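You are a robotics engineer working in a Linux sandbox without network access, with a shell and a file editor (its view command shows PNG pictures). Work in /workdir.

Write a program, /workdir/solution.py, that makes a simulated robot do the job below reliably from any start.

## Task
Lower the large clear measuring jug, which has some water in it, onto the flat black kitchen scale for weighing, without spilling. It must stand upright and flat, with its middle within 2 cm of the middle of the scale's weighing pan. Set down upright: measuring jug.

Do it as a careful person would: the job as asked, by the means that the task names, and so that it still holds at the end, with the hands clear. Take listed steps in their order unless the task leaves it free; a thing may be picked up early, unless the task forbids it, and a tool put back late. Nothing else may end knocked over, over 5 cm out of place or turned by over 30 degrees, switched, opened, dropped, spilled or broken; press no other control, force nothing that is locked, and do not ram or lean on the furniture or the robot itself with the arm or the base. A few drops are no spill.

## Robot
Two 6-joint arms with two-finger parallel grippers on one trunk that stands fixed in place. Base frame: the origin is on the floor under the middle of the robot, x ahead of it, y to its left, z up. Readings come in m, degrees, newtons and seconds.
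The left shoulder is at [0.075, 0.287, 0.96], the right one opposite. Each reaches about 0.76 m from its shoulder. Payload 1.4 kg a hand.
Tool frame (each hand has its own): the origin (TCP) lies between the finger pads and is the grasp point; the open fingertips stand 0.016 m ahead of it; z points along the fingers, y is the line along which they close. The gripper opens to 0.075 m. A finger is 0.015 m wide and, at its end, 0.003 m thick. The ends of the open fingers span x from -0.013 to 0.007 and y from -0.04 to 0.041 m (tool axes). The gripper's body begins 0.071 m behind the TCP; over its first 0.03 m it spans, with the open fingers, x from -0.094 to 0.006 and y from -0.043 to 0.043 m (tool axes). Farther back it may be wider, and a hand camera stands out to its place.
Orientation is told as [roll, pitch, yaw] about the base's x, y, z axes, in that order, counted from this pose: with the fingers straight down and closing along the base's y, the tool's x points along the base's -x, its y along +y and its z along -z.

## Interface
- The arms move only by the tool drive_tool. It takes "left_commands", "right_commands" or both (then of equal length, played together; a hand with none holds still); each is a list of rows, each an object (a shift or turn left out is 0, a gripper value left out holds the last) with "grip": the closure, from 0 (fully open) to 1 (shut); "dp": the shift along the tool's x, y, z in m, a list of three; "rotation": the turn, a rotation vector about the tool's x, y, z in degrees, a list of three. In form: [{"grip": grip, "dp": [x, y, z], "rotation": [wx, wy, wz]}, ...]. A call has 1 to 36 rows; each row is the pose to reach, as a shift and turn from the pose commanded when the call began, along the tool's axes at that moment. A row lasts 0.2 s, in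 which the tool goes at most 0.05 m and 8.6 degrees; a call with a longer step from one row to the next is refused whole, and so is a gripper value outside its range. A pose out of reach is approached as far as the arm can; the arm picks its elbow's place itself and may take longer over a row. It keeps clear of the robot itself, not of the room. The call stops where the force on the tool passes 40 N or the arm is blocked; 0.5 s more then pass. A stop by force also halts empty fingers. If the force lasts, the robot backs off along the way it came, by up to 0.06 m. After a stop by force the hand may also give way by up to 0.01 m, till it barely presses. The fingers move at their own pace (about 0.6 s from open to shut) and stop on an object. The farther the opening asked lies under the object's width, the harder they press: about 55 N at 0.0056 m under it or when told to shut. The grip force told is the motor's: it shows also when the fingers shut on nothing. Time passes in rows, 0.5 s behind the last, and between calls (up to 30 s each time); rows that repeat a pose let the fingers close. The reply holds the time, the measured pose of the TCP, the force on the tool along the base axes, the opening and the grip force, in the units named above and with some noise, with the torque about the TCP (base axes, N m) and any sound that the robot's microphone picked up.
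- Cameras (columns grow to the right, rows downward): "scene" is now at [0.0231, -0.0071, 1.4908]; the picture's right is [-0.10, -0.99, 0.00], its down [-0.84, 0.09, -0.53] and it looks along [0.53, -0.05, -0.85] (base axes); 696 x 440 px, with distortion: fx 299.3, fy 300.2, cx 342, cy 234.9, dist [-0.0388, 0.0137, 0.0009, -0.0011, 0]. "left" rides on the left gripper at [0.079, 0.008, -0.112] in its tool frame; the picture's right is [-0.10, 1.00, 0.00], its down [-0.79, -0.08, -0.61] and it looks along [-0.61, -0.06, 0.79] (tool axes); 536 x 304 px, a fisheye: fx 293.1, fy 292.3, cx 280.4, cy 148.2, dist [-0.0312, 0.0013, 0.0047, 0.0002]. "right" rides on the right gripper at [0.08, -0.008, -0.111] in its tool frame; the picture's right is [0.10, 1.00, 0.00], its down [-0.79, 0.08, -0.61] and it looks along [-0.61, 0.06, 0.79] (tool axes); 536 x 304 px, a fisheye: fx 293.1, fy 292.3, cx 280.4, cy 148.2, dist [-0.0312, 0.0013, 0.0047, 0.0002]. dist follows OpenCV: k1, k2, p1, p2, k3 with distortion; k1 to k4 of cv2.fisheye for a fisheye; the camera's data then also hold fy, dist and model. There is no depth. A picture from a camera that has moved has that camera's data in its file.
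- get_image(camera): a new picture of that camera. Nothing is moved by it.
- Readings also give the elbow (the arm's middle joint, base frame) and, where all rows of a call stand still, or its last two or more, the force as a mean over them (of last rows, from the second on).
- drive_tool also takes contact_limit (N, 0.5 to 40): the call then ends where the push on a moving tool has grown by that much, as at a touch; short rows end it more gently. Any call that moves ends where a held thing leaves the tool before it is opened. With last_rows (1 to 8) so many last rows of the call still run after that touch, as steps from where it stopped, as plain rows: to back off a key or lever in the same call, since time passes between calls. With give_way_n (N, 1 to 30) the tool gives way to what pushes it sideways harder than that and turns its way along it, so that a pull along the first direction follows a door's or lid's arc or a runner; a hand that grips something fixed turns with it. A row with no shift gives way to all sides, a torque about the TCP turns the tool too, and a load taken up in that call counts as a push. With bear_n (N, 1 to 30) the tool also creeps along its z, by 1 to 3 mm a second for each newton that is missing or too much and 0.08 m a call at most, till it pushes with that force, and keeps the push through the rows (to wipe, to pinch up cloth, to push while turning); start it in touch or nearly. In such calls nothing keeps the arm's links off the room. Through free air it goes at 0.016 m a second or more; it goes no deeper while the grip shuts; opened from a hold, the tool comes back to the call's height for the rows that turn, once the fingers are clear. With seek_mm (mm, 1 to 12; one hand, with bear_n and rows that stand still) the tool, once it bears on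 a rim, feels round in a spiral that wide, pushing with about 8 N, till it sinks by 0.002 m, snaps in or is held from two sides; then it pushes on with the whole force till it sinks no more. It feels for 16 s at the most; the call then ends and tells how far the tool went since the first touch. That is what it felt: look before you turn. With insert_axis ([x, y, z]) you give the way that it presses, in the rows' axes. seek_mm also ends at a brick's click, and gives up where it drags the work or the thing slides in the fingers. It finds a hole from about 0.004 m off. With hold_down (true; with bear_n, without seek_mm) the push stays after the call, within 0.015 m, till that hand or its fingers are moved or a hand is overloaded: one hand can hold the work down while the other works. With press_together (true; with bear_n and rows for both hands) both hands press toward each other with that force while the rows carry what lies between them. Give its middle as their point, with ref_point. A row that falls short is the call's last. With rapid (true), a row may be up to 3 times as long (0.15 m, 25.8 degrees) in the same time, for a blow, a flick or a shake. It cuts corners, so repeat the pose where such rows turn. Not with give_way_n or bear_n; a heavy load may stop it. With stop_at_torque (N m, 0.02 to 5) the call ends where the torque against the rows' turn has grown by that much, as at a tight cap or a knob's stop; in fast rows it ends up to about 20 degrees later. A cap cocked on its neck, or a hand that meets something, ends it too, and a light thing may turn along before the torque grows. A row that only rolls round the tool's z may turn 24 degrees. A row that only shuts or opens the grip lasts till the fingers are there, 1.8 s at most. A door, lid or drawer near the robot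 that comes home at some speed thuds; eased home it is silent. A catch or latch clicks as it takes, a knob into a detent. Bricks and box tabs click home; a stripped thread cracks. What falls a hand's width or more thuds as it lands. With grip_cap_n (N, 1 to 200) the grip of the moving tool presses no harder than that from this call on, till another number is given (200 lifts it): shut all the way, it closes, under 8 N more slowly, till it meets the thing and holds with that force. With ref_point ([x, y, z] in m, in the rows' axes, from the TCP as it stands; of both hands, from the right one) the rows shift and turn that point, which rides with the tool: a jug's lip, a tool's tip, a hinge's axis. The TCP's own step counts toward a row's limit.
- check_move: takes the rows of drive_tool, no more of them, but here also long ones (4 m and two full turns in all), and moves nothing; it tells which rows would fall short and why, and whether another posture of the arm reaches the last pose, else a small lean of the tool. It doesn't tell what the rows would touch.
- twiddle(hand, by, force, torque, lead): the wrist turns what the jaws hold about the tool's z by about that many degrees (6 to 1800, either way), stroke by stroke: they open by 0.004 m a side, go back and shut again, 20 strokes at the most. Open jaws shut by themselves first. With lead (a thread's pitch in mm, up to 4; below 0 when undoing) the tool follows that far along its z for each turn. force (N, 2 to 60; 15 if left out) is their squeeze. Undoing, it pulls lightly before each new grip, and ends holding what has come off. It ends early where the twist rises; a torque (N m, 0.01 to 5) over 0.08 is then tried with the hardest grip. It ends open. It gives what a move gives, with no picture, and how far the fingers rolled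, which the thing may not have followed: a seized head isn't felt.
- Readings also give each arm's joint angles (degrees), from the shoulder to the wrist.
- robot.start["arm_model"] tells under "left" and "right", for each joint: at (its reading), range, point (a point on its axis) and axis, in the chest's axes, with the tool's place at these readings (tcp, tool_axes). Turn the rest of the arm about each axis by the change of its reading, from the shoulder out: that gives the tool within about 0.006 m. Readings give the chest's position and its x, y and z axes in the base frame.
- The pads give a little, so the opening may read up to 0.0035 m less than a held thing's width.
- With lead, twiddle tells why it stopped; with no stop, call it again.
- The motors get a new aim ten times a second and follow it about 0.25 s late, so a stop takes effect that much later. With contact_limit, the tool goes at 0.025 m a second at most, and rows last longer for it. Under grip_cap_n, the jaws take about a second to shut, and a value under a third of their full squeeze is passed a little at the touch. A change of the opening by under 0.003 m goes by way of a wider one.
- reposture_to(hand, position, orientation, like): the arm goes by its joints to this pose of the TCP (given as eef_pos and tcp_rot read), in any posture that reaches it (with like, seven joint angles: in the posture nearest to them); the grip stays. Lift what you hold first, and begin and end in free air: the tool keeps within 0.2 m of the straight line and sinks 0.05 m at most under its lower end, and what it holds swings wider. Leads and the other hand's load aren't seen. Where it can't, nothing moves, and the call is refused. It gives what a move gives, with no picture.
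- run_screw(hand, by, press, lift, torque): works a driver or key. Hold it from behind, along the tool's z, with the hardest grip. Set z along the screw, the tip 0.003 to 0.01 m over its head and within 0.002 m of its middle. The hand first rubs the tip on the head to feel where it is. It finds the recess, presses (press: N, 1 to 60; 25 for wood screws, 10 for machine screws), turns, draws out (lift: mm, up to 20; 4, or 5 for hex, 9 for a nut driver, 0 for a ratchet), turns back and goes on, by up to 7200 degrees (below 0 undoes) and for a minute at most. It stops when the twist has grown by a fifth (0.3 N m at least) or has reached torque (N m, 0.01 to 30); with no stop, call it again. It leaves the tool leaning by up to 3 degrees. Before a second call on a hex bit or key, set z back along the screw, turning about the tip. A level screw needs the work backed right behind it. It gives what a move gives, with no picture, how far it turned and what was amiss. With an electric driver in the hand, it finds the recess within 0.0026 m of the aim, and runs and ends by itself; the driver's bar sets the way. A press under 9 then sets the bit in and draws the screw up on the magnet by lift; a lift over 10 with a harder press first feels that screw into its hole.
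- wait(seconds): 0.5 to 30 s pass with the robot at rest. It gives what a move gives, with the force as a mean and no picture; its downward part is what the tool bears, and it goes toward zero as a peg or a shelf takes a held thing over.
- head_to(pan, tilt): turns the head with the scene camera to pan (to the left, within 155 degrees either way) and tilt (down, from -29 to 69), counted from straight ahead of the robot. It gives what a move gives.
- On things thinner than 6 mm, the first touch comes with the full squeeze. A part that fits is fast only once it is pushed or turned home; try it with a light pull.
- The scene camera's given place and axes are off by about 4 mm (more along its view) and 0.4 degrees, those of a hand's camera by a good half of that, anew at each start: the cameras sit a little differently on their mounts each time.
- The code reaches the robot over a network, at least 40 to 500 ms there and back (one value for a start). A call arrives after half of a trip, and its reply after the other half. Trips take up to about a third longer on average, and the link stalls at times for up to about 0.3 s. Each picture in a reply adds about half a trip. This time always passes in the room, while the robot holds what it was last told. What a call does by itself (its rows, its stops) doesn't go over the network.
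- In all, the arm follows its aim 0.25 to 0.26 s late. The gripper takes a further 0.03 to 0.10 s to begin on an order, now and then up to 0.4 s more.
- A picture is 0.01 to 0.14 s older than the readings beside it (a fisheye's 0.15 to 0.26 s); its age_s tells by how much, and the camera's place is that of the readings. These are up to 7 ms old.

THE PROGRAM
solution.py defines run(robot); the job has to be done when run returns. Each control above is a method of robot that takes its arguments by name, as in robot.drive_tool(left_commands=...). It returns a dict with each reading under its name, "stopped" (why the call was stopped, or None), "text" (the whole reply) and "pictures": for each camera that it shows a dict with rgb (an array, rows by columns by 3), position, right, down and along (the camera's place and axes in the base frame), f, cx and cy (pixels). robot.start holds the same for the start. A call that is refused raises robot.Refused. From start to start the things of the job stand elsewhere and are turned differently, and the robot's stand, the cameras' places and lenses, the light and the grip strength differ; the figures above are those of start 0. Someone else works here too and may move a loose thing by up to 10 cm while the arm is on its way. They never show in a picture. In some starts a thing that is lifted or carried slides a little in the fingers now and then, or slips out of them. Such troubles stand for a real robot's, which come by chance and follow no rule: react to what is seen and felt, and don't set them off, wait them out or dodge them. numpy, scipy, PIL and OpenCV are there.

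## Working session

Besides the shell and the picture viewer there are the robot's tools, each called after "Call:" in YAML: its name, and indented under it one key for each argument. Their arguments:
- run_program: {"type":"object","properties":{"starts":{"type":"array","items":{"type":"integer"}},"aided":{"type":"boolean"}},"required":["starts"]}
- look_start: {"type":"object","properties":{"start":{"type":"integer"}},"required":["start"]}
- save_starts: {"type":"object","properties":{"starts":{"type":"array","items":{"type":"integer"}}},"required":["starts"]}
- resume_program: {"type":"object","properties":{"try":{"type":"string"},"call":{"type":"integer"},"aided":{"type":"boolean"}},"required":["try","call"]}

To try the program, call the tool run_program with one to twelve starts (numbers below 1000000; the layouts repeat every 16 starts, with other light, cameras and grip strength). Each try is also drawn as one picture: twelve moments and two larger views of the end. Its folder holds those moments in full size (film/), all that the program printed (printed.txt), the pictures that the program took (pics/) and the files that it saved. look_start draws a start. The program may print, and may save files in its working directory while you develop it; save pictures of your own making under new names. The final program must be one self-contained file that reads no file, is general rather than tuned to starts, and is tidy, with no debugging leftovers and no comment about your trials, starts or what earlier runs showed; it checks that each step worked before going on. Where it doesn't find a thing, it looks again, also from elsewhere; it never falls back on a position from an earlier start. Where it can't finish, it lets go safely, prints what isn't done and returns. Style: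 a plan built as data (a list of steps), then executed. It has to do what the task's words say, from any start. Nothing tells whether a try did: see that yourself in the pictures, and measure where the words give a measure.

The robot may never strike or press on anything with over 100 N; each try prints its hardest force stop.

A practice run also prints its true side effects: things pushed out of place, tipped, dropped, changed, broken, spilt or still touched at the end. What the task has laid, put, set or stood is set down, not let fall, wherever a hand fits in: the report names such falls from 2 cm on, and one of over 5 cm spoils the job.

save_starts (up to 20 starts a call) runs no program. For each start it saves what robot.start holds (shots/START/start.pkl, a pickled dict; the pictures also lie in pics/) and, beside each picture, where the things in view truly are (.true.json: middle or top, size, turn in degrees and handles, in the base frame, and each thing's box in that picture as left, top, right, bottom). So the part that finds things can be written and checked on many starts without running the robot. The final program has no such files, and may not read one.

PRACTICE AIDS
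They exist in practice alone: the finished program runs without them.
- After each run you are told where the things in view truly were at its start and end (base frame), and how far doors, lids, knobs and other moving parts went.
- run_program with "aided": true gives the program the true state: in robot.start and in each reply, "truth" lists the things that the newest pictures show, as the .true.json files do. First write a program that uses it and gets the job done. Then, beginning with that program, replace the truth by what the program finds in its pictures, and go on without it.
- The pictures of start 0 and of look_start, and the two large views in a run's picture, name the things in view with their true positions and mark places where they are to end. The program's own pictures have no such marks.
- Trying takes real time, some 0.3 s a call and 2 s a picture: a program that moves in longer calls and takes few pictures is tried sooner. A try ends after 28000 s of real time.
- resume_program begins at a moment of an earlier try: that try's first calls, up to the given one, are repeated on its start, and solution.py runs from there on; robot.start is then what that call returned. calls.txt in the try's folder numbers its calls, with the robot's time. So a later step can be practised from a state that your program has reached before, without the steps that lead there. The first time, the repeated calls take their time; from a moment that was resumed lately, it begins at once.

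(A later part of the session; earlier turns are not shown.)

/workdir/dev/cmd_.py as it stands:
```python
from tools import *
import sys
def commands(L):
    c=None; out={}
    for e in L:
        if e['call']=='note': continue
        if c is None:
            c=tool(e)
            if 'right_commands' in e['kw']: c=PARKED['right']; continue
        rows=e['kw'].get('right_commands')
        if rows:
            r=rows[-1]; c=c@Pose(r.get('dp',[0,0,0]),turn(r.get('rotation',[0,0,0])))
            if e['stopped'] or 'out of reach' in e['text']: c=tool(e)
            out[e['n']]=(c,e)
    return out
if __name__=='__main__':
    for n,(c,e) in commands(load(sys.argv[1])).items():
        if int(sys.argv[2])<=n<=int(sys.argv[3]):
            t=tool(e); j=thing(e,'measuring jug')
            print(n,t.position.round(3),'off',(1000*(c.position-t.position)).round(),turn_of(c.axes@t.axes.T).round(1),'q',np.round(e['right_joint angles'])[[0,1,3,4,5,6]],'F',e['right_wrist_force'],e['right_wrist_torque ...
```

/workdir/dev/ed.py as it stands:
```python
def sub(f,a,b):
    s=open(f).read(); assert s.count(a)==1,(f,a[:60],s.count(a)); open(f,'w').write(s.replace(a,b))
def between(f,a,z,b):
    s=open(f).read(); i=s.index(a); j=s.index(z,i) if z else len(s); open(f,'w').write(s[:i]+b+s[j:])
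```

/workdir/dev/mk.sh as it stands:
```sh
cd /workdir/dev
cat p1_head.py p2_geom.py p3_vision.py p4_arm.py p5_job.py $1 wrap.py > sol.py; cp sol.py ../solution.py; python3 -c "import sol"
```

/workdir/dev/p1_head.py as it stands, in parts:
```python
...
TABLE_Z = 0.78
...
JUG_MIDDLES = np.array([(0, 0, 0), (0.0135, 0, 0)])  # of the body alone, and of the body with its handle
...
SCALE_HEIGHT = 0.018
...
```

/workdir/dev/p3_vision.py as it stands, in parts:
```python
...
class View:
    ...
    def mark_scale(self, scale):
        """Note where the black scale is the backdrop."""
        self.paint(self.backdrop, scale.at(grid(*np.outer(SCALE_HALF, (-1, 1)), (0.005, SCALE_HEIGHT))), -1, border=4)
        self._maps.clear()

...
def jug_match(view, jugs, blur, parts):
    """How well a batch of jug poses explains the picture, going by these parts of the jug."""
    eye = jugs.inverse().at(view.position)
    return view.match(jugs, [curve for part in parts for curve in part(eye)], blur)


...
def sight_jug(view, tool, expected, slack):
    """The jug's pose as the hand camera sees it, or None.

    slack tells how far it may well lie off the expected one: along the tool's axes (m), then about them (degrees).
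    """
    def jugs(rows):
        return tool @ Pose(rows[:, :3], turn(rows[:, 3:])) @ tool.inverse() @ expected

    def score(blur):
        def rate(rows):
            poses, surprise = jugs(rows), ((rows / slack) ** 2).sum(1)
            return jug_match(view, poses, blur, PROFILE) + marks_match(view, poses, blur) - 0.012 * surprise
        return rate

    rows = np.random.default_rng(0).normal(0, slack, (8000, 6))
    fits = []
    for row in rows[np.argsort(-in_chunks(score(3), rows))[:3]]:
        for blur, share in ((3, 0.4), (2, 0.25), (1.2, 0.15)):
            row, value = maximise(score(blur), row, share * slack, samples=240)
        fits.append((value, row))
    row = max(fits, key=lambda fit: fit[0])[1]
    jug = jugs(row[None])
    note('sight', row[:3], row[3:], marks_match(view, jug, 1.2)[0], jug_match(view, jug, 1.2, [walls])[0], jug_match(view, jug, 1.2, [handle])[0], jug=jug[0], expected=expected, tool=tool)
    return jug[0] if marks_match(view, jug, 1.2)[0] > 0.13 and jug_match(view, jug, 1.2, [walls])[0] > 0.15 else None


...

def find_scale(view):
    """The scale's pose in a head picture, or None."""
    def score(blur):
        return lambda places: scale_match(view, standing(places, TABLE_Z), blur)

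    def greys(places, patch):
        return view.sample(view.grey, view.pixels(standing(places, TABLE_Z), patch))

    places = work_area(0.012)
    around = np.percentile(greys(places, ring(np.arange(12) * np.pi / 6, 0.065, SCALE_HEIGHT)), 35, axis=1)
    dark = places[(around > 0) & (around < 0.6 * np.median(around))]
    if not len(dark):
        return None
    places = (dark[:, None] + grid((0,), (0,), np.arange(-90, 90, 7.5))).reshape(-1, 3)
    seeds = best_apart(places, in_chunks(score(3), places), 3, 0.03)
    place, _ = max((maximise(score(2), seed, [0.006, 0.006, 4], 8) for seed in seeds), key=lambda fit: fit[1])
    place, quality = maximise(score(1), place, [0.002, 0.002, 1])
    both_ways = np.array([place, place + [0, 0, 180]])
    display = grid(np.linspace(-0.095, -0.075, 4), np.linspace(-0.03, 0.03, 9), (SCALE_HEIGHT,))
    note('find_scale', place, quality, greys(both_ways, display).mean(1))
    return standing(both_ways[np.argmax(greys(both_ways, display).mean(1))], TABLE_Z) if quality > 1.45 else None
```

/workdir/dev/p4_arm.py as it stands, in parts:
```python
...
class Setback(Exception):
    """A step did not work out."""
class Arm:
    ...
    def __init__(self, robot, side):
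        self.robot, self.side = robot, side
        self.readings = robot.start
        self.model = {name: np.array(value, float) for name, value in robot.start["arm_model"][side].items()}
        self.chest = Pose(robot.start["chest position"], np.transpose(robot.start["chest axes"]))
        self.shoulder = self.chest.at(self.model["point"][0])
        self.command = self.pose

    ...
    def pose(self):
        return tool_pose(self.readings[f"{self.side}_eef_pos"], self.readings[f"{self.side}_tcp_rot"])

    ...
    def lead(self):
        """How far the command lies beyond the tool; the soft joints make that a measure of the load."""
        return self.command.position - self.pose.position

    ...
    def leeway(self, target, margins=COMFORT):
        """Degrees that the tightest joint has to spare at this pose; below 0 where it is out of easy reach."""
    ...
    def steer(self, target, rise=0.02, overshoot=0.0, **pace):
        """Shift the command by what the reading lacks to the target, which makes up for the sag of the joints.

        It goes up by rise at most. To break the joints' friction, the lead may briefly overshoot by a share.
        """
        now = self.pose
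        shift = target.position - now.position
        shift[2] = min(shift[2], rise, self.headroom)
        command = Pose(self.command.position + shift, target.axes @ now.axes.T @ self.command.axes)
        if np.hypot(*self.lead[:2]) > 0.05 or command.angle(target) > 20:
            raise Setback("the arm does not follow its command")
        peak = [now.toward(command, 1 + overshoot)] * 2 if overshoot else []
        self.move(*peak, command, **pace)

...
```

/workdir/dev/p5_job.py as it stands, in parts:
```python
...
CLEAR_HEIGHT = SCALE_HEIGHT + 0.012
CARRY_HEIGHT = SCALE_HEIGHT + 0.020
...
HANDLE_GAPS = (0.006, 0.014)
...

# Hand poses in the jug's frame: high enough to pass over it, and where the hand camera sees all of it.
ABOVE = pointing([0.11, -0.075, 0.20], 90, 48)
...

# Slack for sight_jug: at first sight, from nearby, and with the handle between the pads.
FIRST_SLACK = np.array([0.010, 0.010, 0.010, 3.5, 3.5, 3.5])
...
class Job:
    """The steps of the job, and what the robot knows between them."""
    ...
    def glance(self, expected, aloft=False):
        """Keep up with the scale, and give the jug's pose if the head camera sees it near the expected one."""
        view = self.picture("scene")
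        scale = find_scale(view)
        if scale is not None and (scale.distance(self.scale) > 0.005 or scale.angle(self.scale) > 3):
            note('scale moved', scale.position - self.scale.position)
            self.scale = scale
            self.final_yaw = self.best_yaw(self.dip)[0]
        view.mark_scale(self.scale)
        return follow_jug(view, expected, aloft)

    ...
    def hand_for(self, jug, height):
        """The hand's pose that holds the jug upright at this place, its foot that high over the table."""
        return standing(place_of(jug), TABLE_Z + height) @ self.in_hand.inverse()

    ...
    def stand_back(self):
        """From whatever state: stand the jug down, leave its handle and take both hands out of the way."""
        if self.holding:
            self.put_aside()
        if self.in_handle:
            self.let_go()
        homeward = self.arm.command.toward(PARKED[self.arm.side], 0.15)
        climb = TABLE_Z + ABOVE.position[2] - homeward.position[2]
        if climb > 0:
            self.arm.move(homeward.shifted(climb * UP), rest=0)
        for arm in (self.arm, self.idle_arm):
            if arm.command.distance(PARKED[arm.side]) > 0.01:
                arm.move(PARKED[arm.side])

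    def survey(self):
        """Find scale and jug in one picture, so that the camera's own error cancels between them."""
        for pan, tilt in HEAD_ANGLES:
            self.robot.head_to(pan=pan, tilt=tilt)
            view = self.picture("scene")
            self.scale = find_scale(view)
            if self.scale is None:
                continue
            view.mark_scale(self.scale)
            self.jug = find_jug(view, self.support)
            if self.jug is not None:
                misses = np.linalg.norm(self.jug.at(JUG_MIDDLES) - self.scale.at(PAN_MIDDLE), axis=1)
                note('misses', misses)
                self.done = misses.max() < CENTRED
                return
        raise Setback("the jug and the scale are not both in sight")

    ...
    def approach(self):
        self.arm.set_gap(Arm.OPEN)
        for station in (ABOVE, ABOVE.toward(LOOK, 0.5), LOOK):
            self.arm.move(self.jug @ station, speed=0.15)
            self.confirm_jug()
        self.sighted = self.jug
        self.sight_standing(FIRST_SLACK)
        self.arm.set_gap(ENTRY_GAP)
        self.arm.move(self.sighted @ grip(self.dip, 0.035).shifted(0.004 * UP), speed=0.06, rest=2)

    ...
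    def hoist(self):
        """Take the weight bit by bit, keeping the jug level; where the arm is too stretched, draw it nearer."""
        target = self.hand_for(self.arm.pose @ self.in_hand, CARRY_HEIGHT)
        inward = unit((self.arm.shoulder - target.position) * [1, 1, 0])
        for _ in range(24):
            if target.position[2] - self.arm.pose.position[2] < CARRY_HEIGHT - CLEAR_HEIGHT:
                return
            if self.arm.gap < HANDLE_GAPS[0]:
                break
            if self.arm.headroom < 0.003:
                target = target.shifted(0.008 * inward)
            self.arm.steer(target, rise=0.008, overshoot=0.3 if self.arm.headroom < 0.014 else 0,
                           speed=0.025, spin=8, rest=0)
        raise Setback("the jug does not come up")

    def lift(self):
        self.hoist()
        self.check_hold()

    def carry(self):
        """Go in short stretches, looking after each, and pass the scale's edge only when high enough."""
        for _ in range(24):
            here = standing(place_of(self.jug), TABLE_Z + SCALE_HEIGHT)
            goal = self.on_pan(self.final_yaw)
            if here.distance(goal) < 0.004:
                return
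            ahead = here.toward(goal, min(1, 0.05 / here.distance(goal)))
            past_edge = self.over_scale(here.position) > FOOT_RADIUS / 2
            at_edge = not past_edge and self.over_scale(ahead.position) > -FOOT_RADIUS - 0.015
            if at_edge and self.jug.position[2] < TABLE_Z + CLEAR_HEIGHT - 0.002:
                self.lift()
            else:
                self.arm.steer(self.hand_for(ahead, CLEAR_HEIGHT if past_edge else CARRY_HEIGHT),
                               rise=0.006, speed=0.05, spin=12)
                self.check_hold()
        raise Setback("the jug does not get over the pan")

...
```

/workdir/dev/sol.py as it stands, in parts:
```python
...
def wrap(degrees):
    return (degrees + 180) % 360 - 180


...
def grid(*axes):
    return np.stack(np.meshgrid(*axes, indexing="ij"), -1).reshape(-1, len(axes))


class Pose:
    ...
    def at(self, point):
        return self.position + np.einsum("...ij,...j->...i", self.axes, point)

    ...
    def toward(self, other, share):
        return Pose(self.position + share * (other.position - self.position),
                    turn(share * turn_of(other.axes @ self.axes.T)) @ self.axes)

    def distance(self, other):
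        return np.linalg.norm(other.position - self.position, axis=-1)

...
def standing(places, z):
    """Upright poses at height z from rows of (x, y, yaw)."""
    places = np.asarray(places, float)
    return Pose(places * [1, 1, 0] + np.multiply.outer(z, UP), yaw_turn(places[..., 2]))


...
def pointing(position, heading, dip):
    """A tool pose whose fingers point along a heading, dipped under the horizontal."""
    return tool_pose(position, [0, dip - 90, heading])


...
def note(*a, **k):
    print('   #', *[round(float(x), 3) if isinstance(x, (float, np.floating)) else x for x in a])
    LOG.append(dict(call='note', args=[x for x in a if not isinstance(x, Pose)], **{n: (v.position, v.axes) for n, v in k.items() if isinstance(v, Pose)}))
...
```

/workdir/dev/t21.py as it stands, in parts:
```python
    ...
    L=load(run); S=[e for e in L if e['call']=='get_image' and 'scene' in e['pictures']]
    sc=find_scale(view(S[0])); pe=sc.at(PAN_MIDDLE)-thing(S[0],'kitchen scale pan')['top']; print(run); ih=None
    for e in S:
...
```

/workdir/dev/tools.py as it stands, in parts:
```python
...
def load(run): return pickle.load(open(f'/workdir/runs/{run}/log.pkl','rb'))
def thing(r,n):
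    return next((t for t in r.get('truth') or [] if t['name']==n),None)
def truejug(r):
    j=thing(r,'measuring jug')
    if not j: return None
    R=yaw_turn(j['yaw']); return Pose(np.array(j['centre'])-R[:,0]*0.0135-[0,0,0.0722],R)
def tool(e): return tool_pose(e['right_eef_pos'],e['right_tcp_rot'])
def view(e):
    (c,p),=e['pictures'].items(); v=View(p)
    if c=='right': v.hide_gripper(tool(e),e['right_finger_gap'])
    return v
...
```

```bash
cd /workdir/dev; python3 tr.py 018_start13 50 88 | grep -v 'sight\|follow'
```

```text
50 590 -11 888 d20 |off 14 13 51 , 8 -7 -1 |g 9.7 |jug 565 69 880 -79 6 
  # scale moved 0 1 0
  # held 568 79 803 tilt 1.4 err 4 -1 -5
52 622 -6 894 d19 |off 17 13 50 , 8 -7 0 |g 9.7 |jug 595 76 890 -78 5 
  # scale moved 1 0 0
  # held 599 91 814 tilt 0.7 err 6 1 -4
54 593 -12 882 d20 |off 14 13 60 , 8 -8 0 |g 9.7 |jug 567 68 876 -78 6 
  # scale moved -1 0 0
  # held 569 79 797 tilt 0.7 err 4 -2 -7
56 622 -4 887 d19 |off 18 11 51 , 7 -7 0 |g 9.7 |jug 595 78 883 -78 4 
  # scale moved 1 0 0
  # held 600 93 807 tilt 0.9 err 6 1 -4
58 594 -14 881 d20 |off 13 13 61 , 8 -8 0 |g 9.7 |jug 568 66 875 -78 6 
  # scale moved -1 0 0
  # held 570 78 797 tilt 1.0 err 5 0 -6
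60 621 -5 887 d18 |off 17 11 51 , 7 -7 0 |g 9.7 |jug 594 78 883 -78 4 
  # scale moved 1 0 0
  # held 599 91 806 tilt 0.9 err 6 -1 -5
62 594 -12 881 d20 |off 15 12 62 , 8 -8 0 |g 9.7 |jug 567 68 875 -78 6 
  # scale moved -1 0 0
  # held 569 79 796 tilt 1.0 err 4 -1 -7
64 622 -7 887 d19 |off 17 12 51 , 7 -8 0 |g 9.7 |jug 595 76 882 -78 4 
  # scale moved 1 0 0
  # held 601 91 806 tilt 0.9 err 7 1 -3
66 594 -14 881 d20 |off 14 14 61 , 8 -8 0 |g 9.7 |jug 567 66 875 -78 5 
  # scale moved -1 0 0
  # held 569 78 796 tilt 0.8 err 4 -1 -7
68 622 -4 886 d18 |off 17 10 51 , 7 -7 0 |g 9.7 |jug 594 79 882 -78 4 
  # scale moved 1 0 0
  # held 601 93 806 tilt 1.0 err 7 0 -4
70 594 -15 881 d20 |off 14 14 61 , 8 -8 0 |g 9.7 |jug 568 65 875 -78 5 
  # scale moved 0 0 0
  # held 570 77 797 tilt 0.8 err 5 -1 -6
72 621 -4 888 d18 |off 18 11 50 , 7 -7 0 |g 9.7 |jug 593 79 884 -78 3 
  # scale moved 1 0 0
  # held 600 93 807 tilt 1.0 err 6 0 -5
74 595 -13 881 d20 |off 14 12 61 , 8 -8 0 |g 9.7 |jug 569 67 875 -78 5 
  # scale moved -1 0 0
  # held 571 79 796 tilt 1.0 err 5 -1 -6
76 622 -5 888 d19 |off 17 10 50 , 7 -7 0 |g 9.7 |jug 594 78 884 -78 4 
  # scale moved 0 0 0
  # held 600 91 807 tilt 0.7 err 7 -1 -4
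78 593 -14 880 d20 |off 14 14 61 , 8 -8 0 |g 9.7 |jug 567 66 874 -77 5 
  # scale moved -1 0 0
  # held 569 78 795 tilt 0.8 err 4 -1 -6
80 623 -6 884 d19 |off 17 12 53 , 7 -8 0 |g 9.7 |jug 595 76 880 -78 4 
  # scale moved 1 0 0
  # held 600 90 802 tilt 0.6 err 6 0 -6
82 596 -11 882 d19 |off 12 13 58 , 7 -8 0 |g 9.7 |jug 571 69 873 -77 3 
  # scale moved -1 1 0
  # held 573 81 798 tilt 0.1 err 3 -1 -2
  # == clear the head camera's view
84 596 -12 881 d19 |off 9 10 43 , 5 -6 0 |g 9.7 |jug 570 69 872 -77 2 
85 595 -12 881 d19 |off 6 7 27 , 4 -4 0 |g 9.7 |jug 570 69 872 -77 2 
86 595 -12 880 d19 |off 4 3 11 , 2 -2 0 |g 9.7 |jug 570 68 872 -77 2 
87 594 -12 880 d19 |off 0 0 -2 , 0 0 0 |g 9.7 |jug 570 68 872 -76 2 
88 594 -12 880 d19 |off 0 0 -2 , 0 0 0 |g 15.7 |jug 571 68 870 -71 0 
```

```bash
cd /workdir/dev; python3 tr.py 018_start13 18 50 | grep -v 'follow'; python3 tr.py 018_start13 1 999 | grep  'sight\|miss ' | awk '{printf "%s |", $0} /grip miss/{print ""}' | sed 's/  # //g' | cut -c1-330; python3 tr.py 018_start1 1 999 | grep -B5 -A10 blocked
```

```text
  # sight -2 -1 1 -1 0 0 0.38586932 0.49 1.0
  # entry miss -1 0 0
19 585 -382 853 d18 |off 0 1 -5 , 0 1 0 |g 31.2 |jug 586 -301 852 -90 0 
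20 594 -381 848 d19 |off 1 2 -6 , 0 1 0 |g 31.2 |jug 586 -301 852 -90 0 
  # sight 0 0 0 -1 0 0 0.23749766 0.47 1.01
  # grip miss 0 -1 0
  # == pinch the handle
22 594 -381 848 d19 |off 1 1 -5 , -1 1 0 |g 9.8 |jug 586 -301 853 -90 0 
23 594 -380 848 d19 |off 1 1 -5 , -1 1 1 |g 9.7 |jug 586 -301 853 -90 0 
  # == lift the jug
25 594 -381 849 d19 |off 1 1 2 , -1 1 1 |g 9.7 |jug 586 -301 853 -90 0 
26 593 -380 850 d20 |off 1 1 8 , -1 0 0 |g 9.7 |jug 585 -301 853 -90 1 
27 592 -380 852 d21 |off 3 1 15 , -1 -2 0 |g 9.5 |jug 584 -301 854 -90 1 
28 590 -381 852 d21 |off 7 1 22 , 0 -3 0 |g 9.5 |jug 583 -301 854 -90 2 
29 590 -380 853 d21 |off 10 0 30 , 0 -5 0 |g 9.5 |jug 582 -301 854 -90 2 
30 590 -379 853 d21 |off 14 -1 38 , 1 -7 0 |g 9.5 |jug 582 -301 854 -90 2 
31 590 -381 853 d21 |off 18 0 45 , 1 -8 0 |g 9.5 |jug 582 -300 855 -90 2 
32 597 -381 864 d18 |off 15 1 42 , 1 -7 0 |g 9.5 |jug 589 -301 867 -90 1 
33 593 -380 868 d20 |off 16 0 47 , 1 -8 0 |g 9.5 |jug 585 -300 870 -90 1 
34 595 -380 883 d19 |off 15 0 40 , 1 -7 0 |g 9.5 |jug 586 -299 885 -90 1 
  # held 592 -292 812 tilt 0.6 err 5 -6 0
  # == carry the jug over the pan
36 599 -332 887 d19 |off 14 1 41 , 1 -7 0 |g 9.7 |jug 582 -251 884 -84 8 
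  # held 588 -246 808 tilt 0.6 err 7 -7 -4
38 598 -286 882 d21 |off 19 5 52 , 3 -9 0 |g 9.7 |jug 581 -207 877 -84 7 
  # held 582 -200 798 tilt 2.0 err 3 -5 -7
40 600 -240 888 d20 |off 21 7 51 , 4 -9 0 |g 9.7 |jug 580 -160 884 -83 6 
  # held 585 -153 808 tilt 1.0 err 6 -5 -4
42 606 -192 901 d18 |off 18 9 43 , 5 -8 0 |g 9.7 |jug 585 -113 897 -81 4 
  # held 592 -104 821 tilt 1.3 err 6 -4 -4
44 614 -144 896 d19 |off 17 10 44 , 5 -7 0 |g 9.7 |jug 591 -64 892 -80 5 
  # held 597 -54 816 tilt 0.7 err 7 -2 -4
46 618 -96 896 d20 |off 16 12 46 , 6 -7 0 |g 9.7 |jug 594 -16 891 -79 5 
  # held 599 -4 815 tilt 0.6 err 6 -1 -4
48 621 -47 895 d19 |off 16 13 49 , 7 -7 -1 |g 9.7 |jug 595 32 889 -78 5 
  # scale moved 1 0 0
  # held 599 46 814 tilt 0.7 err 6 1 -3
50 590 -11 888 d20 |off 14 13 51 , 8 -7 -1 |g 9.7 |jug 565 69 880 -79 6 
sight 6 8 10 -2 4 -4 0.2795794 1.11 1.42 |sight -2 -1 2 1 0 -1 0.37152952 0.53 1.1 |entry miss 2 -6 6 |sight -2 -1 1 -1 0 0 0.38586932 0.49 1.0 |entry miss -1 0 0 |sight 0 0 0 -1 0 0 0.23749766 0.47 1.01 |grip miss 0 -1 0 |
sight 4 -4 9 0 4 -4 0.3603304 0.7 1.56 |sight -3 -1 3 1 1 -1 0.3983547 0.36 1.05 |entry miss -3 -7 10 |sight -1 1 1 -1 0 0 0.3823598 0.16 0.92 |entry miss 1 -1 -2 |sight 0 0 1 -1 0 0 0.25221527 0.49 0.73 |grip miss 0 -2 -1 |
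sight 3 -4 10 0 3 -5 0.31414127 1.05 0.99 |sight -2 -1 5 0 1 0 0.36298954 0.54 1.19 |entry miss -5 -11 10 |sight -1 2 0 0 0 0 0.38195083 0.43 1.11 |entry miss 3 1 -1 |sight -1 -1 -1 -1 0 0 0.27148277 -0.11 1.02 |sight -2 -1 2 -1 1 0 0.25729883 0.04 1.05 |sight 4 -3 9 1 3 -4 0.31743997 0.97 1.12 |sight -2 -1 4 0 0 0 0.3742175 0.5
sight 5 -4 10 0 3 -4 0.33424383 0.63 1.59 |sight -3 -1 3 1 0 -1 0.40169454 0.52 1.13 |entry miss -4 -9 9 |sight 0 1 1 0 1 0 0.38637146 0.35 1.04 |entry miss 2 -1 -1 |sight 0 0 1 -1 0 0 0.24962607 0.44 0.91 |grip miss 0 -2 0 |
sight 3 -3 8 1 4 -5 0.27353233 1.13 0.66 |sight -2 -1 4 0 0 -1 0.3456257 0.88 0.96 |entry miss -4 -10 11 |sight -1 2 0 0 -1 0 0.34243128 0.54 1.05 |entry miss 3 0 -2 |sight -2 -1 0 0 1 0 0.26883572 0.37 0.83 |grip miss 0 0 -2 |
sight -3 -10 16 -4 3 -8 0.2680009 1.04 0.65 |sight -3 0 5 0 0 -1 0.37371248 0.73 0.98 |entry miss -3 -10 9 |sight 1 0 2 -1 1 0 0.36109748 0.48 1.09 |entry miss 0 -2 2 |sight 0 0 1 -1 1 0 0.24131636 -0.05 1.06 |sight -3 0 0 1 1 0 0.23584247 0.17 1.06 |grip miss 1 0 -3 |
246 610 40 896 d16 |off 9 4 41 , 4 -5 -1 |g 9.7 |jug 599 121 873 -80 2 
247 610 40 897 d16 |off 11 5 48 , 5 -6 -1 |g 9.7 |jug 599 122 873 -80 2 
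248 612 38 900 d15 |off 11 8 54 , 6 -7 -1 |g 9.7 |jug 600 120 874 -81 3 
249 610 40 899 d16 |off 13 10 59 , 8 -7 -1 |g 9.7 |jug 600 120 874 -81 3 
250 607 37 896 d15 |off 11 10 60 , 8 -7 0 |g 9.7 |jug 597 118 872 -81 2 
251 597 31 893 d15 |off 0 0 0 , 0 0 0 |g 9.7 |jug 588 111 872 -81 2 stopped in row 9 (right hand): the arm was blocked; the comm
  # == clear the head camera's view
252 597 31 892 d15 |off -1 -2 -4 , -1 0 0 |g 9.7 |jug 588 111 872 -81 2 
253 597 31 892 d15 |off -1 -2 -4 , -1 1 0 |g 16.2 |jug 588 112 870 -81 0 
254 597 31 892 d15 |off -1 -1 -4 , -1 1 0 |g 31.0 |jug 588 112 870 -81 0 
255 563 21 886 d15 |off -1 -1 5 , 0 0 0 |g 31.0 |jug 588 112 870 -81 0 
256 535 14 910 d22 |off -2 -1 2 , 0 1 0 |g 31.0 |jug 588 112 870 -81 0 
257 507 -55 981 d27 |off -2 -2 -1 , -1 1 0 |g 31.0 |jug 588 112 870 -81 0 
258 340 -451 1027 d54 |off 2 -1 7 , -1 1 0 |g 31.0 |jug 588 112 870 -81 0 
  # == find the scale and the jug
  # find_jug [  0.584   0.125 -80.523] 1.2 0.98
```

```bash
cd /workdir/dev; python3 - <<'E'
from ed import *
f='p3_vision.py'
sub(f,"jug_match(view, jug, 1.2, [walls])[0] > 0.15 else","jug_match(view, jug, 1.2, [handle])[0] > 0.35 else")
sub(f,'''def find_scale(view):
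    """The scale's pose in a head picture, or None."""''','''def find_scale(view, before):
    """The scale's pose in a head picture, or None. Its front is told by its pose before, else by its display."""''')
between(f,'    both_ways = np.array',None,'''    both_ways = np.array([place, place + [0, 0, 180]])
    display = grid(np.linspace(-0.095, -0.08, 4), np.linspace(-0.027, 0.027, 9), (SCALE_HEIGHT,))
    fits = greys(both_ways, display).mean(1) if before is None else -np.abs(wrap(both_ways[:, 2] - before.yaw))
    note('find_scale', place, quality, fits)
    return standing(both_ways[np.argmax(fits)], TABLE_Z) if quality > 1.45 else None
''')
f='p4_arm.py'
sub(f,'min(shift[2], rise, self.headroom)','min(shift[2], rise)')
sub(f,'if np.hypot(*self.lead[:2]) > 0.05 or command','if np.hypot(*self.lead[:2]) > 0.05 or abs(self.lead[2]) > 0.09 or command')
f='p5_job.py'
sub(f,'''        scale = find_scale(view)
        if scale is not None and''','''        scale = find_scale(view, self.scale)
        if scale is not None and''')
sub(f,'''            self.scale = find_scale(view)
            if self.scale is None:
                continue
            view.mark_scale(self.scale)
''','''            scale = find_scale(view, self.scale)
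            if scale is None:
                continue
            self.scale = scale
            view.mark_scale(scale)
''')
between(f,'        """Take the weight bit by bit','    def lift','''        """Take the weight bit by bit, keeping the jug level; past the arm's safe lead, finish in one go."""
        target = self.hand_for(self.arm.pose @ self.in_hand, CARRY_HEIGHT)
        for _ in range(20):
            if target.position[2] - self.arm.pose.position[2] < CARRY_HEIGHT - CLEAR_HEIGHT:
                return
            if self.arm.gap < HANDLE_GAPS[0]:
                break
            headroom = self.arm.headroom
            self.arm.steer(target, rise=min(headroom, 0.008) if headroom > 0.002 else 0.025,
                           overshoot=0.3 if headroom < 0.014 else 0, speed=0.025, spin=8, rest=0)
        raise Setback("the jug does not come up")

''')
sub(f,'                               rise=0.006, speed=0.05, spin=12)','                               rise=min(0.006, self.arm.headroom), speed=0.05, spin=12)')
sub('p4_arm.py','        self.shoulder = self.chest.at(self.model["point"][0])\n','')
E
sh mk.sh; python3 - <<'E'
from tools import *
st=pickle.load(open('/workdir/shots/0/start.pkl','rb'))
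class R: start=st
A=Job(R).arm
for p in [(.38,-.25,-90),(.43,-.25,-90),(.37,-.1,-90),(.44,-.12,-90),(.47,0,-90),(.43,-.36,-90),(.65,-.085,-90),(.75,-.085,-90),(.6,.137,-80),(.65,.187,-80),(.7,.137,-75),(.7,.137,-90)]:
    j=standing(p,TABLE_Z+0.018*(p[1]>0.05))
    print(p,[round(A.leeway(j@pointing([0.11,-0.075,0.19],90,d),0)) for d in (20,27,34,41,48)],[round(A.leeway(j@pointing([0.09,-0.075,0.095],90,d),0)) for d in (20,27,34,41)])
E
```

```text
(0.38, -0.25, -90) [13, 19, 26, 32, 38] [-90, -90, 4, 11]
(0.43, -0.25, -90) [16, 23, 30, 37, 44] [-90, 5, 12, 19]
(0.37, -0.1, -90) [15, 21, 27, 33, 39] [-90, 4, 10, 16]
(0.44, -0.12, -90) [18, 25, 32, 39, 46] [5, 11, 17, 24]
(0.47, 0, -90) [35, 42, 49, 56, 57] [28, 33, 39, 45]
(0.43, -0.36, -90) [28, 34, 41, 48, 55] [12, 17, 23, 29]
(0.65, -0.085, -90) [60, 68, 76, 69, 56] [47, 60, 67, 75]
(0.75, -0.085, -90) [76, 74, 62, 44, -90] [61, 71, 69, 60]
(0.6, 0.137, -80) [60, 62, 65, 53, 36] [58, 60, 63, 66]
(0.65, 0.187, -80) [59, 52, 30, -90, -90] [58, 60, 48, 20]
(0.7, 0.137, -75) [60, 44, -90, -90, -90] [63, 58, 42, -90]
(0.7, 0.137, -90) [53, 42, -90, -90, -90] [51, 53, 36, -90]
```

```bash
cd /workdir/dev; python3 - <<'E'
from ed import *
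f='p5_job.py'
between(f,"# Hand poses in the jug's frame","# Slack for",'''SAFE_HEIGHT = 0.195  # of the hand, to pass over the jug
LOOK = pointing([0.09, -0.075, 0.095], 90, 34)  # in the jug's frame: where the hand camera sees all of it

''')
sub(f,'TABLE_Z + ABOVE.position[2] -','TABLE_Z + SAFE_HEIGHT -')
sub(f,'''        for station in (ABOVE, ABOVE.toward(LOOK, 0.5), LOOK):''','''        above = pointing([0.11, -0.075, SAFE_HEIGHT], 90, self.dip + 10)
        for station in (above, above.toward(LOOK, 0.5), LOOK):''')
E
sh mk.sh; cat > sm.py <<'E'
from cmd_ import *
import os
I=lambda v,k=1000:' '.join(f'{x*k:.0f}' for x in v)
for run in sorted(os.listdir('../runs')):
    if run[:3] not in sys.argv[1:]: continue
    L=load(run); J=[(e,thing(e,'measuring jug')) for e in L if thing(e,'measuring jug')]; N=[e['args'] for e in L if e['call']=='note']
    P=[thing(e,'kitchen scale pan')['top'] for e in L if thing(e,'kitchen scale pan')]
    q=lambda name,i:[float(a[i]) for a in N if a[0]==name] or [0]
    out=f"{run} dip {[int(x) for x in q('dip',1)]} "
    if J:
        t=truejug(J[-1][0]); out+=f"miss {I((t.at(JUG_MIDDLES.mean(0))-P[-1])[:2])} worst {I([np.linalg.norm((t.at(JUG_MIDDLES)-P[-1])[:,:2],axis=1).max()])} | pan moved {I(np.subtract(P[-1],P[0])[:2])} zmax {max(j['centre'][2] for e,j in J)*1000-852:.0f} tilt {max(j['tilt'] for e,j in J)} "
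    C=commands(L); out+=f"| seen {I([a for a in N if a[0]=='misses'][-1][1])} lead {max(c.distance(tool(e)) for c,e in C.values())*1000:.0f} | q scale {min(q('find_scale',2)):.2f} jug {min(q('find_jug',2)):.2f} {min(q('find_jug',3)):.2f} fol {min(q('follow',2)):.2f} marks {min(q('sight',3)):.2f} hdl {min(q('sight',5)):.2f} gm {[I(a[1]) for a in N if a[0]=='grip miss']}"
    print(out)
E
```

```text
(no output)
```

Call:
run_program:
  starts: [0,2,3,5,6,7,8,11,12,14,15]
  aided: true

```text
start 0: the program ran to its end; ended at 233 s after 157 calls; force stops 1, the hardest at 40 N; side effects: none; picture: runs/019_start0/film.png
truly, at the start (base frame, m): measuring jug middle [0.472, -0.143, 0.852], turned -90.0 degrees; kitchen scale pan top [0.598, 0.13, 0.798], turned -90.0 degrees; kitchen scale tare button middle [0.494, 0.075, 0.799], slid to -0.0 (shut 0.0, open 0.002); kitchen scale middle [0.58, 0.13, 0.789], turned -90.0 degrees
truly, at the end (base frame, m): measuring jug middle [0.577, -0.01, 0.86], turned -35.0 degrees; kitchen scale pan top [0.598, 0.13, 0.798], turned -90.0 degrees
truly, parts that move: kitchen scale tare button slides from 0 (shut) to 2 (open) mm: -0 at the start, -0 to -0 on the way, -0 at the end; card front turns from 0 (shut) to 172 (open) degrees: -0 at the start, -0 to -0 on the way, -0 at the end; ribbon bow turns from -9 (shut) to 60 (open) degrees: -4.5 at the start, -4.5 to -4.5 on the way, -4.5 at the end; ribbon bow turns from -9 (shut) to 60 (open) degrees: -4.5 at the start, -4.5 to -4.5 on the way, -4.5 at the end; ribbon bow turns from -4 (shut) to 60 (open) degrees: 0 at the start, 0 to 0 on the way, 0 at the end; tweezer grip turns from 0 (shut) to 4 (open) degrees: -0 at the start,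 -0 to -0 on the way, -0 at the end; punch lever turns from 0 (shut) to 16 (open) degrees: -0 at the start, -0 to -0 on the way, -0 at the end
Could not carry the jug over the pan: stopped in row 7 (right hand): the held thing left the tool; the commanded pose is now the measured one
Could not bring the hand up to the handle: the jug is no longer where it was
Could not put a finger through the handle: the arm does not follow its command
Could not put a finger through the handle: the arm does not follow its command
Could not put a finger through the handle: stopped in row 3 (right hand): the force on the tool passed its limit at 40 N (the readings are from after the stop); the commanded pose is now the measured one
Could not put a finger through the handle: the arm does not follow its command
Could not put a finger through the handle: the arm does not follow its command
Not done: the jug is not seen standing on the middle of the scale's pan.

start 2: the program ran to its end; ended at 76 s after 60 calls; force stops 0; side effects: none; picture: runs/019_start2/film.png
truly, at the start (base frame, m): measuring jug middle [0.573, -0.074, 0.852], turned -90.0 degrees; kitchen scale pan top [0.648, 0.13, 0.798], turned -90.0 degrees; kitchen scale tare button middle [0.544, 0.075, 0.799], slid to -0.0 (shut 0.0, open 0.002); kitchen scale middle [0.63, 0.13, 0.789], turned -90.0 degrees
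truly, at the end (base frame, m): measuring jug middle [0.655, 0.122, 0.87], turned -78.0 degrees; kitchen scale pan top [0.648, 0.13, 0.798], turned -90.0 degrees
truly, parts that move: kitchen scale tare button slides from 0 (shut) to 2 (open) mm: -0 at the start, -0 to -0 on the way, -0 at the end; ribbon bow turns from -9 (shut) to 60 (open) degrees: -4.5 at the start, -4.5 to -4.5 on the way, -4.5 at the end; card front turns from 0 (shut) to 172 (open) degrees: -0 at the start, -0 to -0 on the way, -0 at the end; ribbon bow turns from -4 (shut) to 60 (open) degrees: 0 at the start, 0 to 0 on the way, 0 at the end; tweezer grip turns from 0 (shut) to 4 (open) degrees: -0 at the start, -0 to -0 on the way, -0 at the end; punch lever turns from 0 (shut) to 16 (open) degrees: -0 at the start, -0 to -0 on the way, -0 at the end
Done: the jug stands on the middle of the scale's pan.

start 3: the program ran to its end; ended at 82 s after 58 calls; force stops 0; side effects: none; picture: runs/019_start3/film.png
truly, at the start (base frame, m): measuring jug middle [0.439, -0.133, 0.852], turned -90.0 degrees; kitchen scale pan top [0.598, 0.13, 0.798], turned -90.0 degrees; kitchen scale tare button middle [0.494, 0.075, 0.799], slid to -0.0 (shut 0.0, open 0.002); kitchen scale middle [0.58, 0.13, 0.789], turned -90.0 degrees
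truly, at the end (base frame, m): measuring jug middle [0.607, 0.121, 0.87], turned -76.0 degrees; kitchen scale pan top [0.598, 0.13, 0.798], turned -90.0 degrees
truly, parts that move: kitchen scale tare button slides from 0 (shut) to 2 (open) mm: -0 at the start, -0 to -0 on the way, -0 at the end; card front turns from 0 (shut) to 172 (open) degrees: -0 at the start, -0 to -0 on the way, -0 at the end; ribbon bow turns from -9 (shut) to 60 (open) degrees: -4.5 at the start, -4.5 to -4.5 on the way, -4.5 at the end; ribbon bow turns from -4 (shut) to 60 (open) degrees: 0 at the start, 0 to 0 on the way, 0 at the end; tweezer grip turns from 0 (shut) to 4 (open) degrees: -0 at the start, -0 to -0 on the way, -0 at the end; punch lever turns from 0 (shut) to 16 (open) degrees: -0 at the start, -0 to -0 on the way, -0 at the end
Done: the jug stands on the middle of the scale's pan.

start 5: the program ran to its end; ended at 85 s after 67 calls; force stops 0; side effects: none; picture: runs/019_start5/film.png
truly, at the start (base frame, m): measuring jug middle [0.548, -0.246, 0.852], turned -90.0 degrees; kitchen scale pan top [0.598, 0.13, 0.798], turned -90.0 degrees; kitchen scale tare button middle [0.494, 0.075, 0.799], slid to -0.0 (shut 0.0, open 0.002); kitchen scale middle [0.58, 0.13, 0.789], turned -90.0 degrees
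truly, at the end (base frame, m): measuring jug middle [0.611, 0.127, 0.87], turned -67.0 degrees; kitchen scale pan top [0.598, 0.13, 0.798], turned -90.0 degrees
truly, parts that move: kitchen scale tare button slides from 0 (shut) to 2 (open) mm: -0 at the start, -0 to -0 on the way, -0 at the end; tweezer grip turns from 0 (shut) to 4 (open) degrees: -0 at the start, -0 to -0 on the way, -0 at the end; card front turns from 0 (shut) to 172 (open) degrees: -0 at the start, -0 to -0 on the way, -0 at the end; ribbon bow turns from -4 (shut) to 60 (open) degrees: 0 at the start, 0 to 0 on the way, 0 at the end; ribbon bow turns from -9 (shut) to 60 (open) degrees: -4.5 at the start, -4.5 to -4.5 on the way, -4.5 at the end; punch lever turns from 0 (shut) to 16 (open) degrees: -0 at the start, -0 to -0 on the way, -0 at the end; ribbon bow turns from -4 (shut) to 60 (open) degrees: 0 at the start, 0 to 0 on the way, 0 at the end
Done: the jug stands on the middle of the scale's pan.

start 6: the program ran to its end; ended at 110 s after 65 calls; force stops 0; side effects: none; picture: runs/019_start6/film.png
truly, at the start (base frame, m): measuring jug middle [0.584, -0.03, 0.852], turned -90.0 degrees; kitchen scale pan top [0.648, 0.18, 0.798], turned -90.0 degrees; kitchen scale tare button middle [0.544, 0.125, 0.799], slid to -0.0 (shut 0.0, open 0.002); kitchen scale middle [0.63, 0.18, 0.789], turned -90.0 degrees; filming light switch middle [0.65, 0.381, 1.257], slid to -0.0 (shut 0.0, open 0.01)
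truly, at the end (base frame, m): measuring jug middle [0.652, 0.172, 0.87], turned -74.0 degrees; kitchen scale pan top [0.648, 0.18, 0.798], turned -90.0 degrees
truly, parts that move: kitchen scale tare button slides from 0 (shut) to 2 (open) mm: -0 at the start, -0 to -0 on the way, -0 at the end; filming light switch slides from 0 (shut) to 10 (open) mm: -0 at the start, -0 to -0 on the way, -0 at the end; ribbon bow turns from -9 (shut) to 60 (open) degrees: -4.5 at the start, -4.5 to -4.5 on the way, -4.5 at the end; card front turns from 0 (shut) to 172 (open) degrees: -0 at the start, -0 to -0 on the way, -0 at the end; ribbon bow turns from -4 (shut) to 60 (open) degrees: 0 at the start, 0 to 0 on the way, 0 at the end; tweezer grip turns from 0 (shut) to 4 (open) degrees: -0 at the start, -0 to -0 on the way, -0 at the end; punch lever turns from 0 (shut) to 16 (open) degrees: -0 at the start, -0 to -0 on the way, -0 at the end
Done: the jug stands on the middle of the scale's pan.

start 7: the program ran to its end; ended at 83 s after 64 calls; force stops 0; side effects: none; picture: runs/019_start7/film.png
truly, at the start (base frame, m): measuring jug middle [0.536, -0.226, 0.852], turned -90.0 degrees; kitchen scale pan top [0.648, 0.13, 0.798], turned -90.0 degrees; kitchen scale tare button middle [0.544, 0.075, 0.799], slid to -0.0 (shut 0.0, open 0.002); kitchen scale middle [0.63, 0.13, 0.789], turned -90.0 degrees
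truly, at the end (base frame, m): measuring jug middle [0.656, 0.122, 0.87], turned -75.0 degrees; kitchen scale pan top [0.648, 0.13, 0.798], turned -90.0 degrees
truly, parts that move: kitchen scale tare button slides from 0 (shut) to 2 (open) mm: -0 at the start, -0 to -0 on the way, -0 at the end; card front turns from 0 (shut) to 172 (open) degrees: -0 at the start, -0 to -0 on the way, -0 at the end; tweezer grip turns from 0 (shut) to 4 (open) degrees: -0 at the start, -0 to -0 on the way, -0 at the end; ribbon bow turns from -9 (shut) to 60 (open) degrees: -4.5 at the start, -4.5 to -4.5 on the way, -4.5 at the end; ribbon bow turns from -4 (shut) to 60 (open) degrees: 0 at the start, 0 to 0 on the way, 0 at the end; ribbon bow turns from -9 (shut) to 60 (open) degrees: -4.5 at the start, -4.5 to -4.5 on the way, -4.5 at the end; punch lever turns from 0 (shut) to 16 (open) degrees: -0 at the start, -0 to -0 on the way, -0 at the end
Done: the jug stands on the middle of the scale's pan.

start 8: the program ran to its end; ended at 119 s after 67 calls; force stops 0; side effects: none; picture: runs/019_start8/film.png
truly, at the start (base frame, m): measuring jug middle [0.528, -0.2, 0.852], turned -90.0 degrees; kitchen scale pan top [0.648, 0.13, 0.798], turned -90.0 degrees; kitchen scale tare button middle [0.544, 0.075, 0.799], slid to -0.0 (shut 0.0, open 0.002); kitchen scale middle [0.63, 0.13, 0.789], turned -90.0 degrees
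truly, at the end (base frame, m): measuring jug middle [0.653, 0.121, 0.87], turned -80.0 degrees; kitchen scale pan top [0.648, 0.13, 0.798], turned -90.0 degrees
truly, parts that move: kitchen scale tare button slides from 0 (shut) to 2 (open) mm: -0 at the start, -0 to -0 on the way, -0 at the end; card front turns from 0 (shut) to 172 (open) degrees: -0 at the start, -0 to -0 on the way, -0 at the end; ribbon bow turns from -4 (shut) to 60 (open) degrees: 0 at the start, 0 to 0 on the way, 0 at the end; ribbon bow turns from -9 (shut) to 60 (open) degrees: -4.5 at the start, -4.5 to -4.5 on the way, -4.5 at the end; tweezer grip turns from 0 (shut) to 4 (open) degrees: -0 at the start, -0 to -0 on the way, -0 at the end; punch lever turns from 0 (shut) to 16 (open) degrees: -0 at the start, -0 to -0 on the way, -0 at the end
Done: the jug stands on the middle of the scale's pan.

start 11: the program ran to its end; ended at 88 s after 65 calls; force stops 0; side effects: none; picture: runs/019_start11/film.png
truly, at the start (base frame, m): measuring jug middle [0.556, -0.258, 0.852], turned -90.0 degrees; kitchen scale pan top [0.648, 0.13, 0.798], turned -90.0 degrees; kitchen scale tare button middle [0.544, 0.075, 0.799], slid to -0.0 (shut 0.0, open 0.002); kitchen scale middle [0.63, 0.13, 0.789], turned -90.0 degrees
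truly, at the end (base frame, m): measuring jug middle [0.656, 0.121, 0.87], turned -79.0 degrees; kitchen scale pan top [0.648, 0.13, 0.798], turned -90.0 degrees
truly, parts that move: kitchen scale tare button slides from 0 (shut) to 2 (open) mm: -0 at the start, -0 to -0 on the way, -0 at the end; tweezer grip turns from 0 (shut) to 4 (open) degrees: -0 at the start, -0 to -0 on the way, -0 at the end; card front turns from 0 (shut) to 172 (open) degrees: -0 at the start, -0 to -0 on the way, -0 at the end; ribbon bow turns from -4 (shut) to 60 (open) degrees: 0 at the start, 0 to 0 on the way, 0 at the end; ribbon bow turns from -9 (shut) to 60 (open) degrees: -4.5 at the start, -4.5 to -4.5 on the way, -4.5 at the end; ribbon bow turns from -9 (shut) to 60 (open) degrees: -4.5 at the start, -4.5 to -4.5 on the way, -4.5 at the end; ribbon bow turns from -4 (shut) to 60 (open) degrees: 0 at the start, 0 to 0 on the way, 0 at the end; punch lever turns from 0 (shut) to 16 (open) degrees: -0 at the start, -0 to -0 on the way, -0 at the end
Done: the jug stands on the middle of the scale's pan.

start 12: the program ran to its end; ended at 77 s after 62 calls; force stops 0; side effects: none; picture: runs/019_start12/film.png
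truly, at the start (base frame, m): measuring jug middle [0.491, -0.103, 0.852], turned -90.0 degrees; kitchen scale pan top [0.598, 0.13, 0.798], turned -90.0 degrees; kitchen scale tare button middle [0.494, 0.075, 0.799], slid to -0.0 (shut 0.0, open 0.002); kitchen scale middle [0.58, 0.13, 0.789], turned -90.0 degrees; filming light switch middle [0.6, 0.331, 1.257], slid to -0.0 (shut 0.0, open 0.01)
truly, at the end (base frame, m): measuring jug middle [0.607, 0.124, 0.87], turned -80.0 degrees; kitchen scale pan top [0.598, 0.13, 0.798], turned -90.0 degrees
truly, parts that move: kitchen scale tare button slides from 0 (shut) to 2 (open) mm: -0 at the start, -0 to -0 on the way, -0 at the end; filming light switch slides from 0 (shut) to 10 (open) mm: -0 at the start, -0 to -0 on the way, -0 at the end; ribbon bow turns from -9 (shut) to 60 (open) degrees: -4.5 at the start, -4.5 to -4.5 on the way, -4.5 at the end; card front turns from 0 (shut) to 172 (open) degrees: -0 at the start, -0 to -0 on the way, -0 at the end; ribbon bow turns from -4 (shut) to 60 (open) degrees: 0 at the start, 0 to 0 on the way, 0 at the end; tweezer grip turns from 0 (shut) to 4 (open) degrees: -0 at the start, -0 to -0 on the way, -0 at the end; punch lever turns from 0 (shut) to 16 (open) degrees: -0 at the start, -0 to -0 on the way, -0 at the end
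Done: the jug stands on the middle of the scale's pan.

start 14: the program ran to its end; ended at 84 s after 67 calls; force stops 0; side effects: none; picture: runs/019_start14/film.png
truly, at the start (base frame, m): measuring jug middle [0.558, -0.223, 0.852], turned -90.0 degrees; kitchen scale pan top [0.598, 0.18, 0.798], turned -90.0 degrees; kitchen scale tare button middle [0.494, 0.125, 0.799], slid to -0.0 (shut 0.0, open 0.002); kitchen scale middle [0.58, 0.18, 0.789], turned -90.0 degrees
truly, at the end (base frame, m): measuring jug middle [0.605, 0.173, 0.87], turned -81.0 degrees; kitchen scale pan top [0.598, 0.18, 0.798], turned -90.0 degrees; filming light switch middle [0.6, 0.381, 1.257], slid to -0.0 (shut 0.0, open 0.01)
truly, parts that move: kitchen scale tare button slides from 0 (shut) to 2 (open) mm: -0 at the start, -0 to -0 on the way, -0 at the end; filming light switch slides from 0 (shut) to 10 (open) mm: -0 at the start, -0 to -0 on the way, -0 at the end; tweezer grip turns from 0 (shut) to 4 (open) degrees: -0 at the start, -0 to -0 on the way, -0 at the end; card front turns from 0 (shut) to 172 (open) degrees: -0 at the start, -0 to -0 on the way, -0 at the end; ribbon bow turns from -4 (shut) to 60 (open) degrees: 0 at the start, 0 to 0 on the way, 0 at the end; ribbon bow turns from -9 (shut) to 60 (open) degrees: -4.5 at the start, -4.5 to -4.5 on the way, -4.5 at the end; punch lever turns from 0 (shut) to 16 (open) degrees: -0 at the start, -0 to -0 on the way, -0 at the end
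Done: the jug stands on the middle of the scale's pan.

start 15: the program ran to its end; ended at 83 s after 65 calls; force stops 0; side effects: none; picture: runs/019_start15/film.png
truly, at the start (base frame, m): measuring jug middle [0.479, -0.156, 0.852], turned -90.0 degrees; kitchen scale pan top [0.648, 0.18, 0.798], turned -90.0 degrees; kitchen scale tare button middle [0.544, 0.125, 0.799], slid to -0.0 (shut 0.0, open 0.002); kitchen scale middle [0.63, 0.18, 0.789], turned -90.0 degrees
truly, at the end (base frame, m): measuring jug middle [0.655, 0.174, 0.87], turned -80.0 degrees; kitchen scale pan top [0.648, 0.18, 0.798], turned -90.0 degrees
truly, parts that move: kitchen scale tare button slides from 0 (shut) to 2 (open) mm: -0 at the start, -0 to -0 on the way, -0 at the end; card front turns from 0 (shut) to 172 (open) degrees: -0 at the start, -0 to -0 on the way, -0 at the end; ribbon bow turns from -4 (shut) to 60 (open) degrees: 0 at the start, 0 to 0 on the way, 0 at the end; ribbon bow turns from -9 (shut) to 60 (open) degrees: -4.5 at the start, -4.5 to -4.5 on the way, -4.5 at the end; tweezer grip turns from 0 (shut) to 4 (open) degrees: -0 at the start, -0 to -0 on the way, -0 at the end; punch lever turns from 0 (shut) to 16 (open) degrees: -0 at the start, -0 to -0 on the way, -0 at the end
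Done: the jug stands on the middle of the scale's pan.
```

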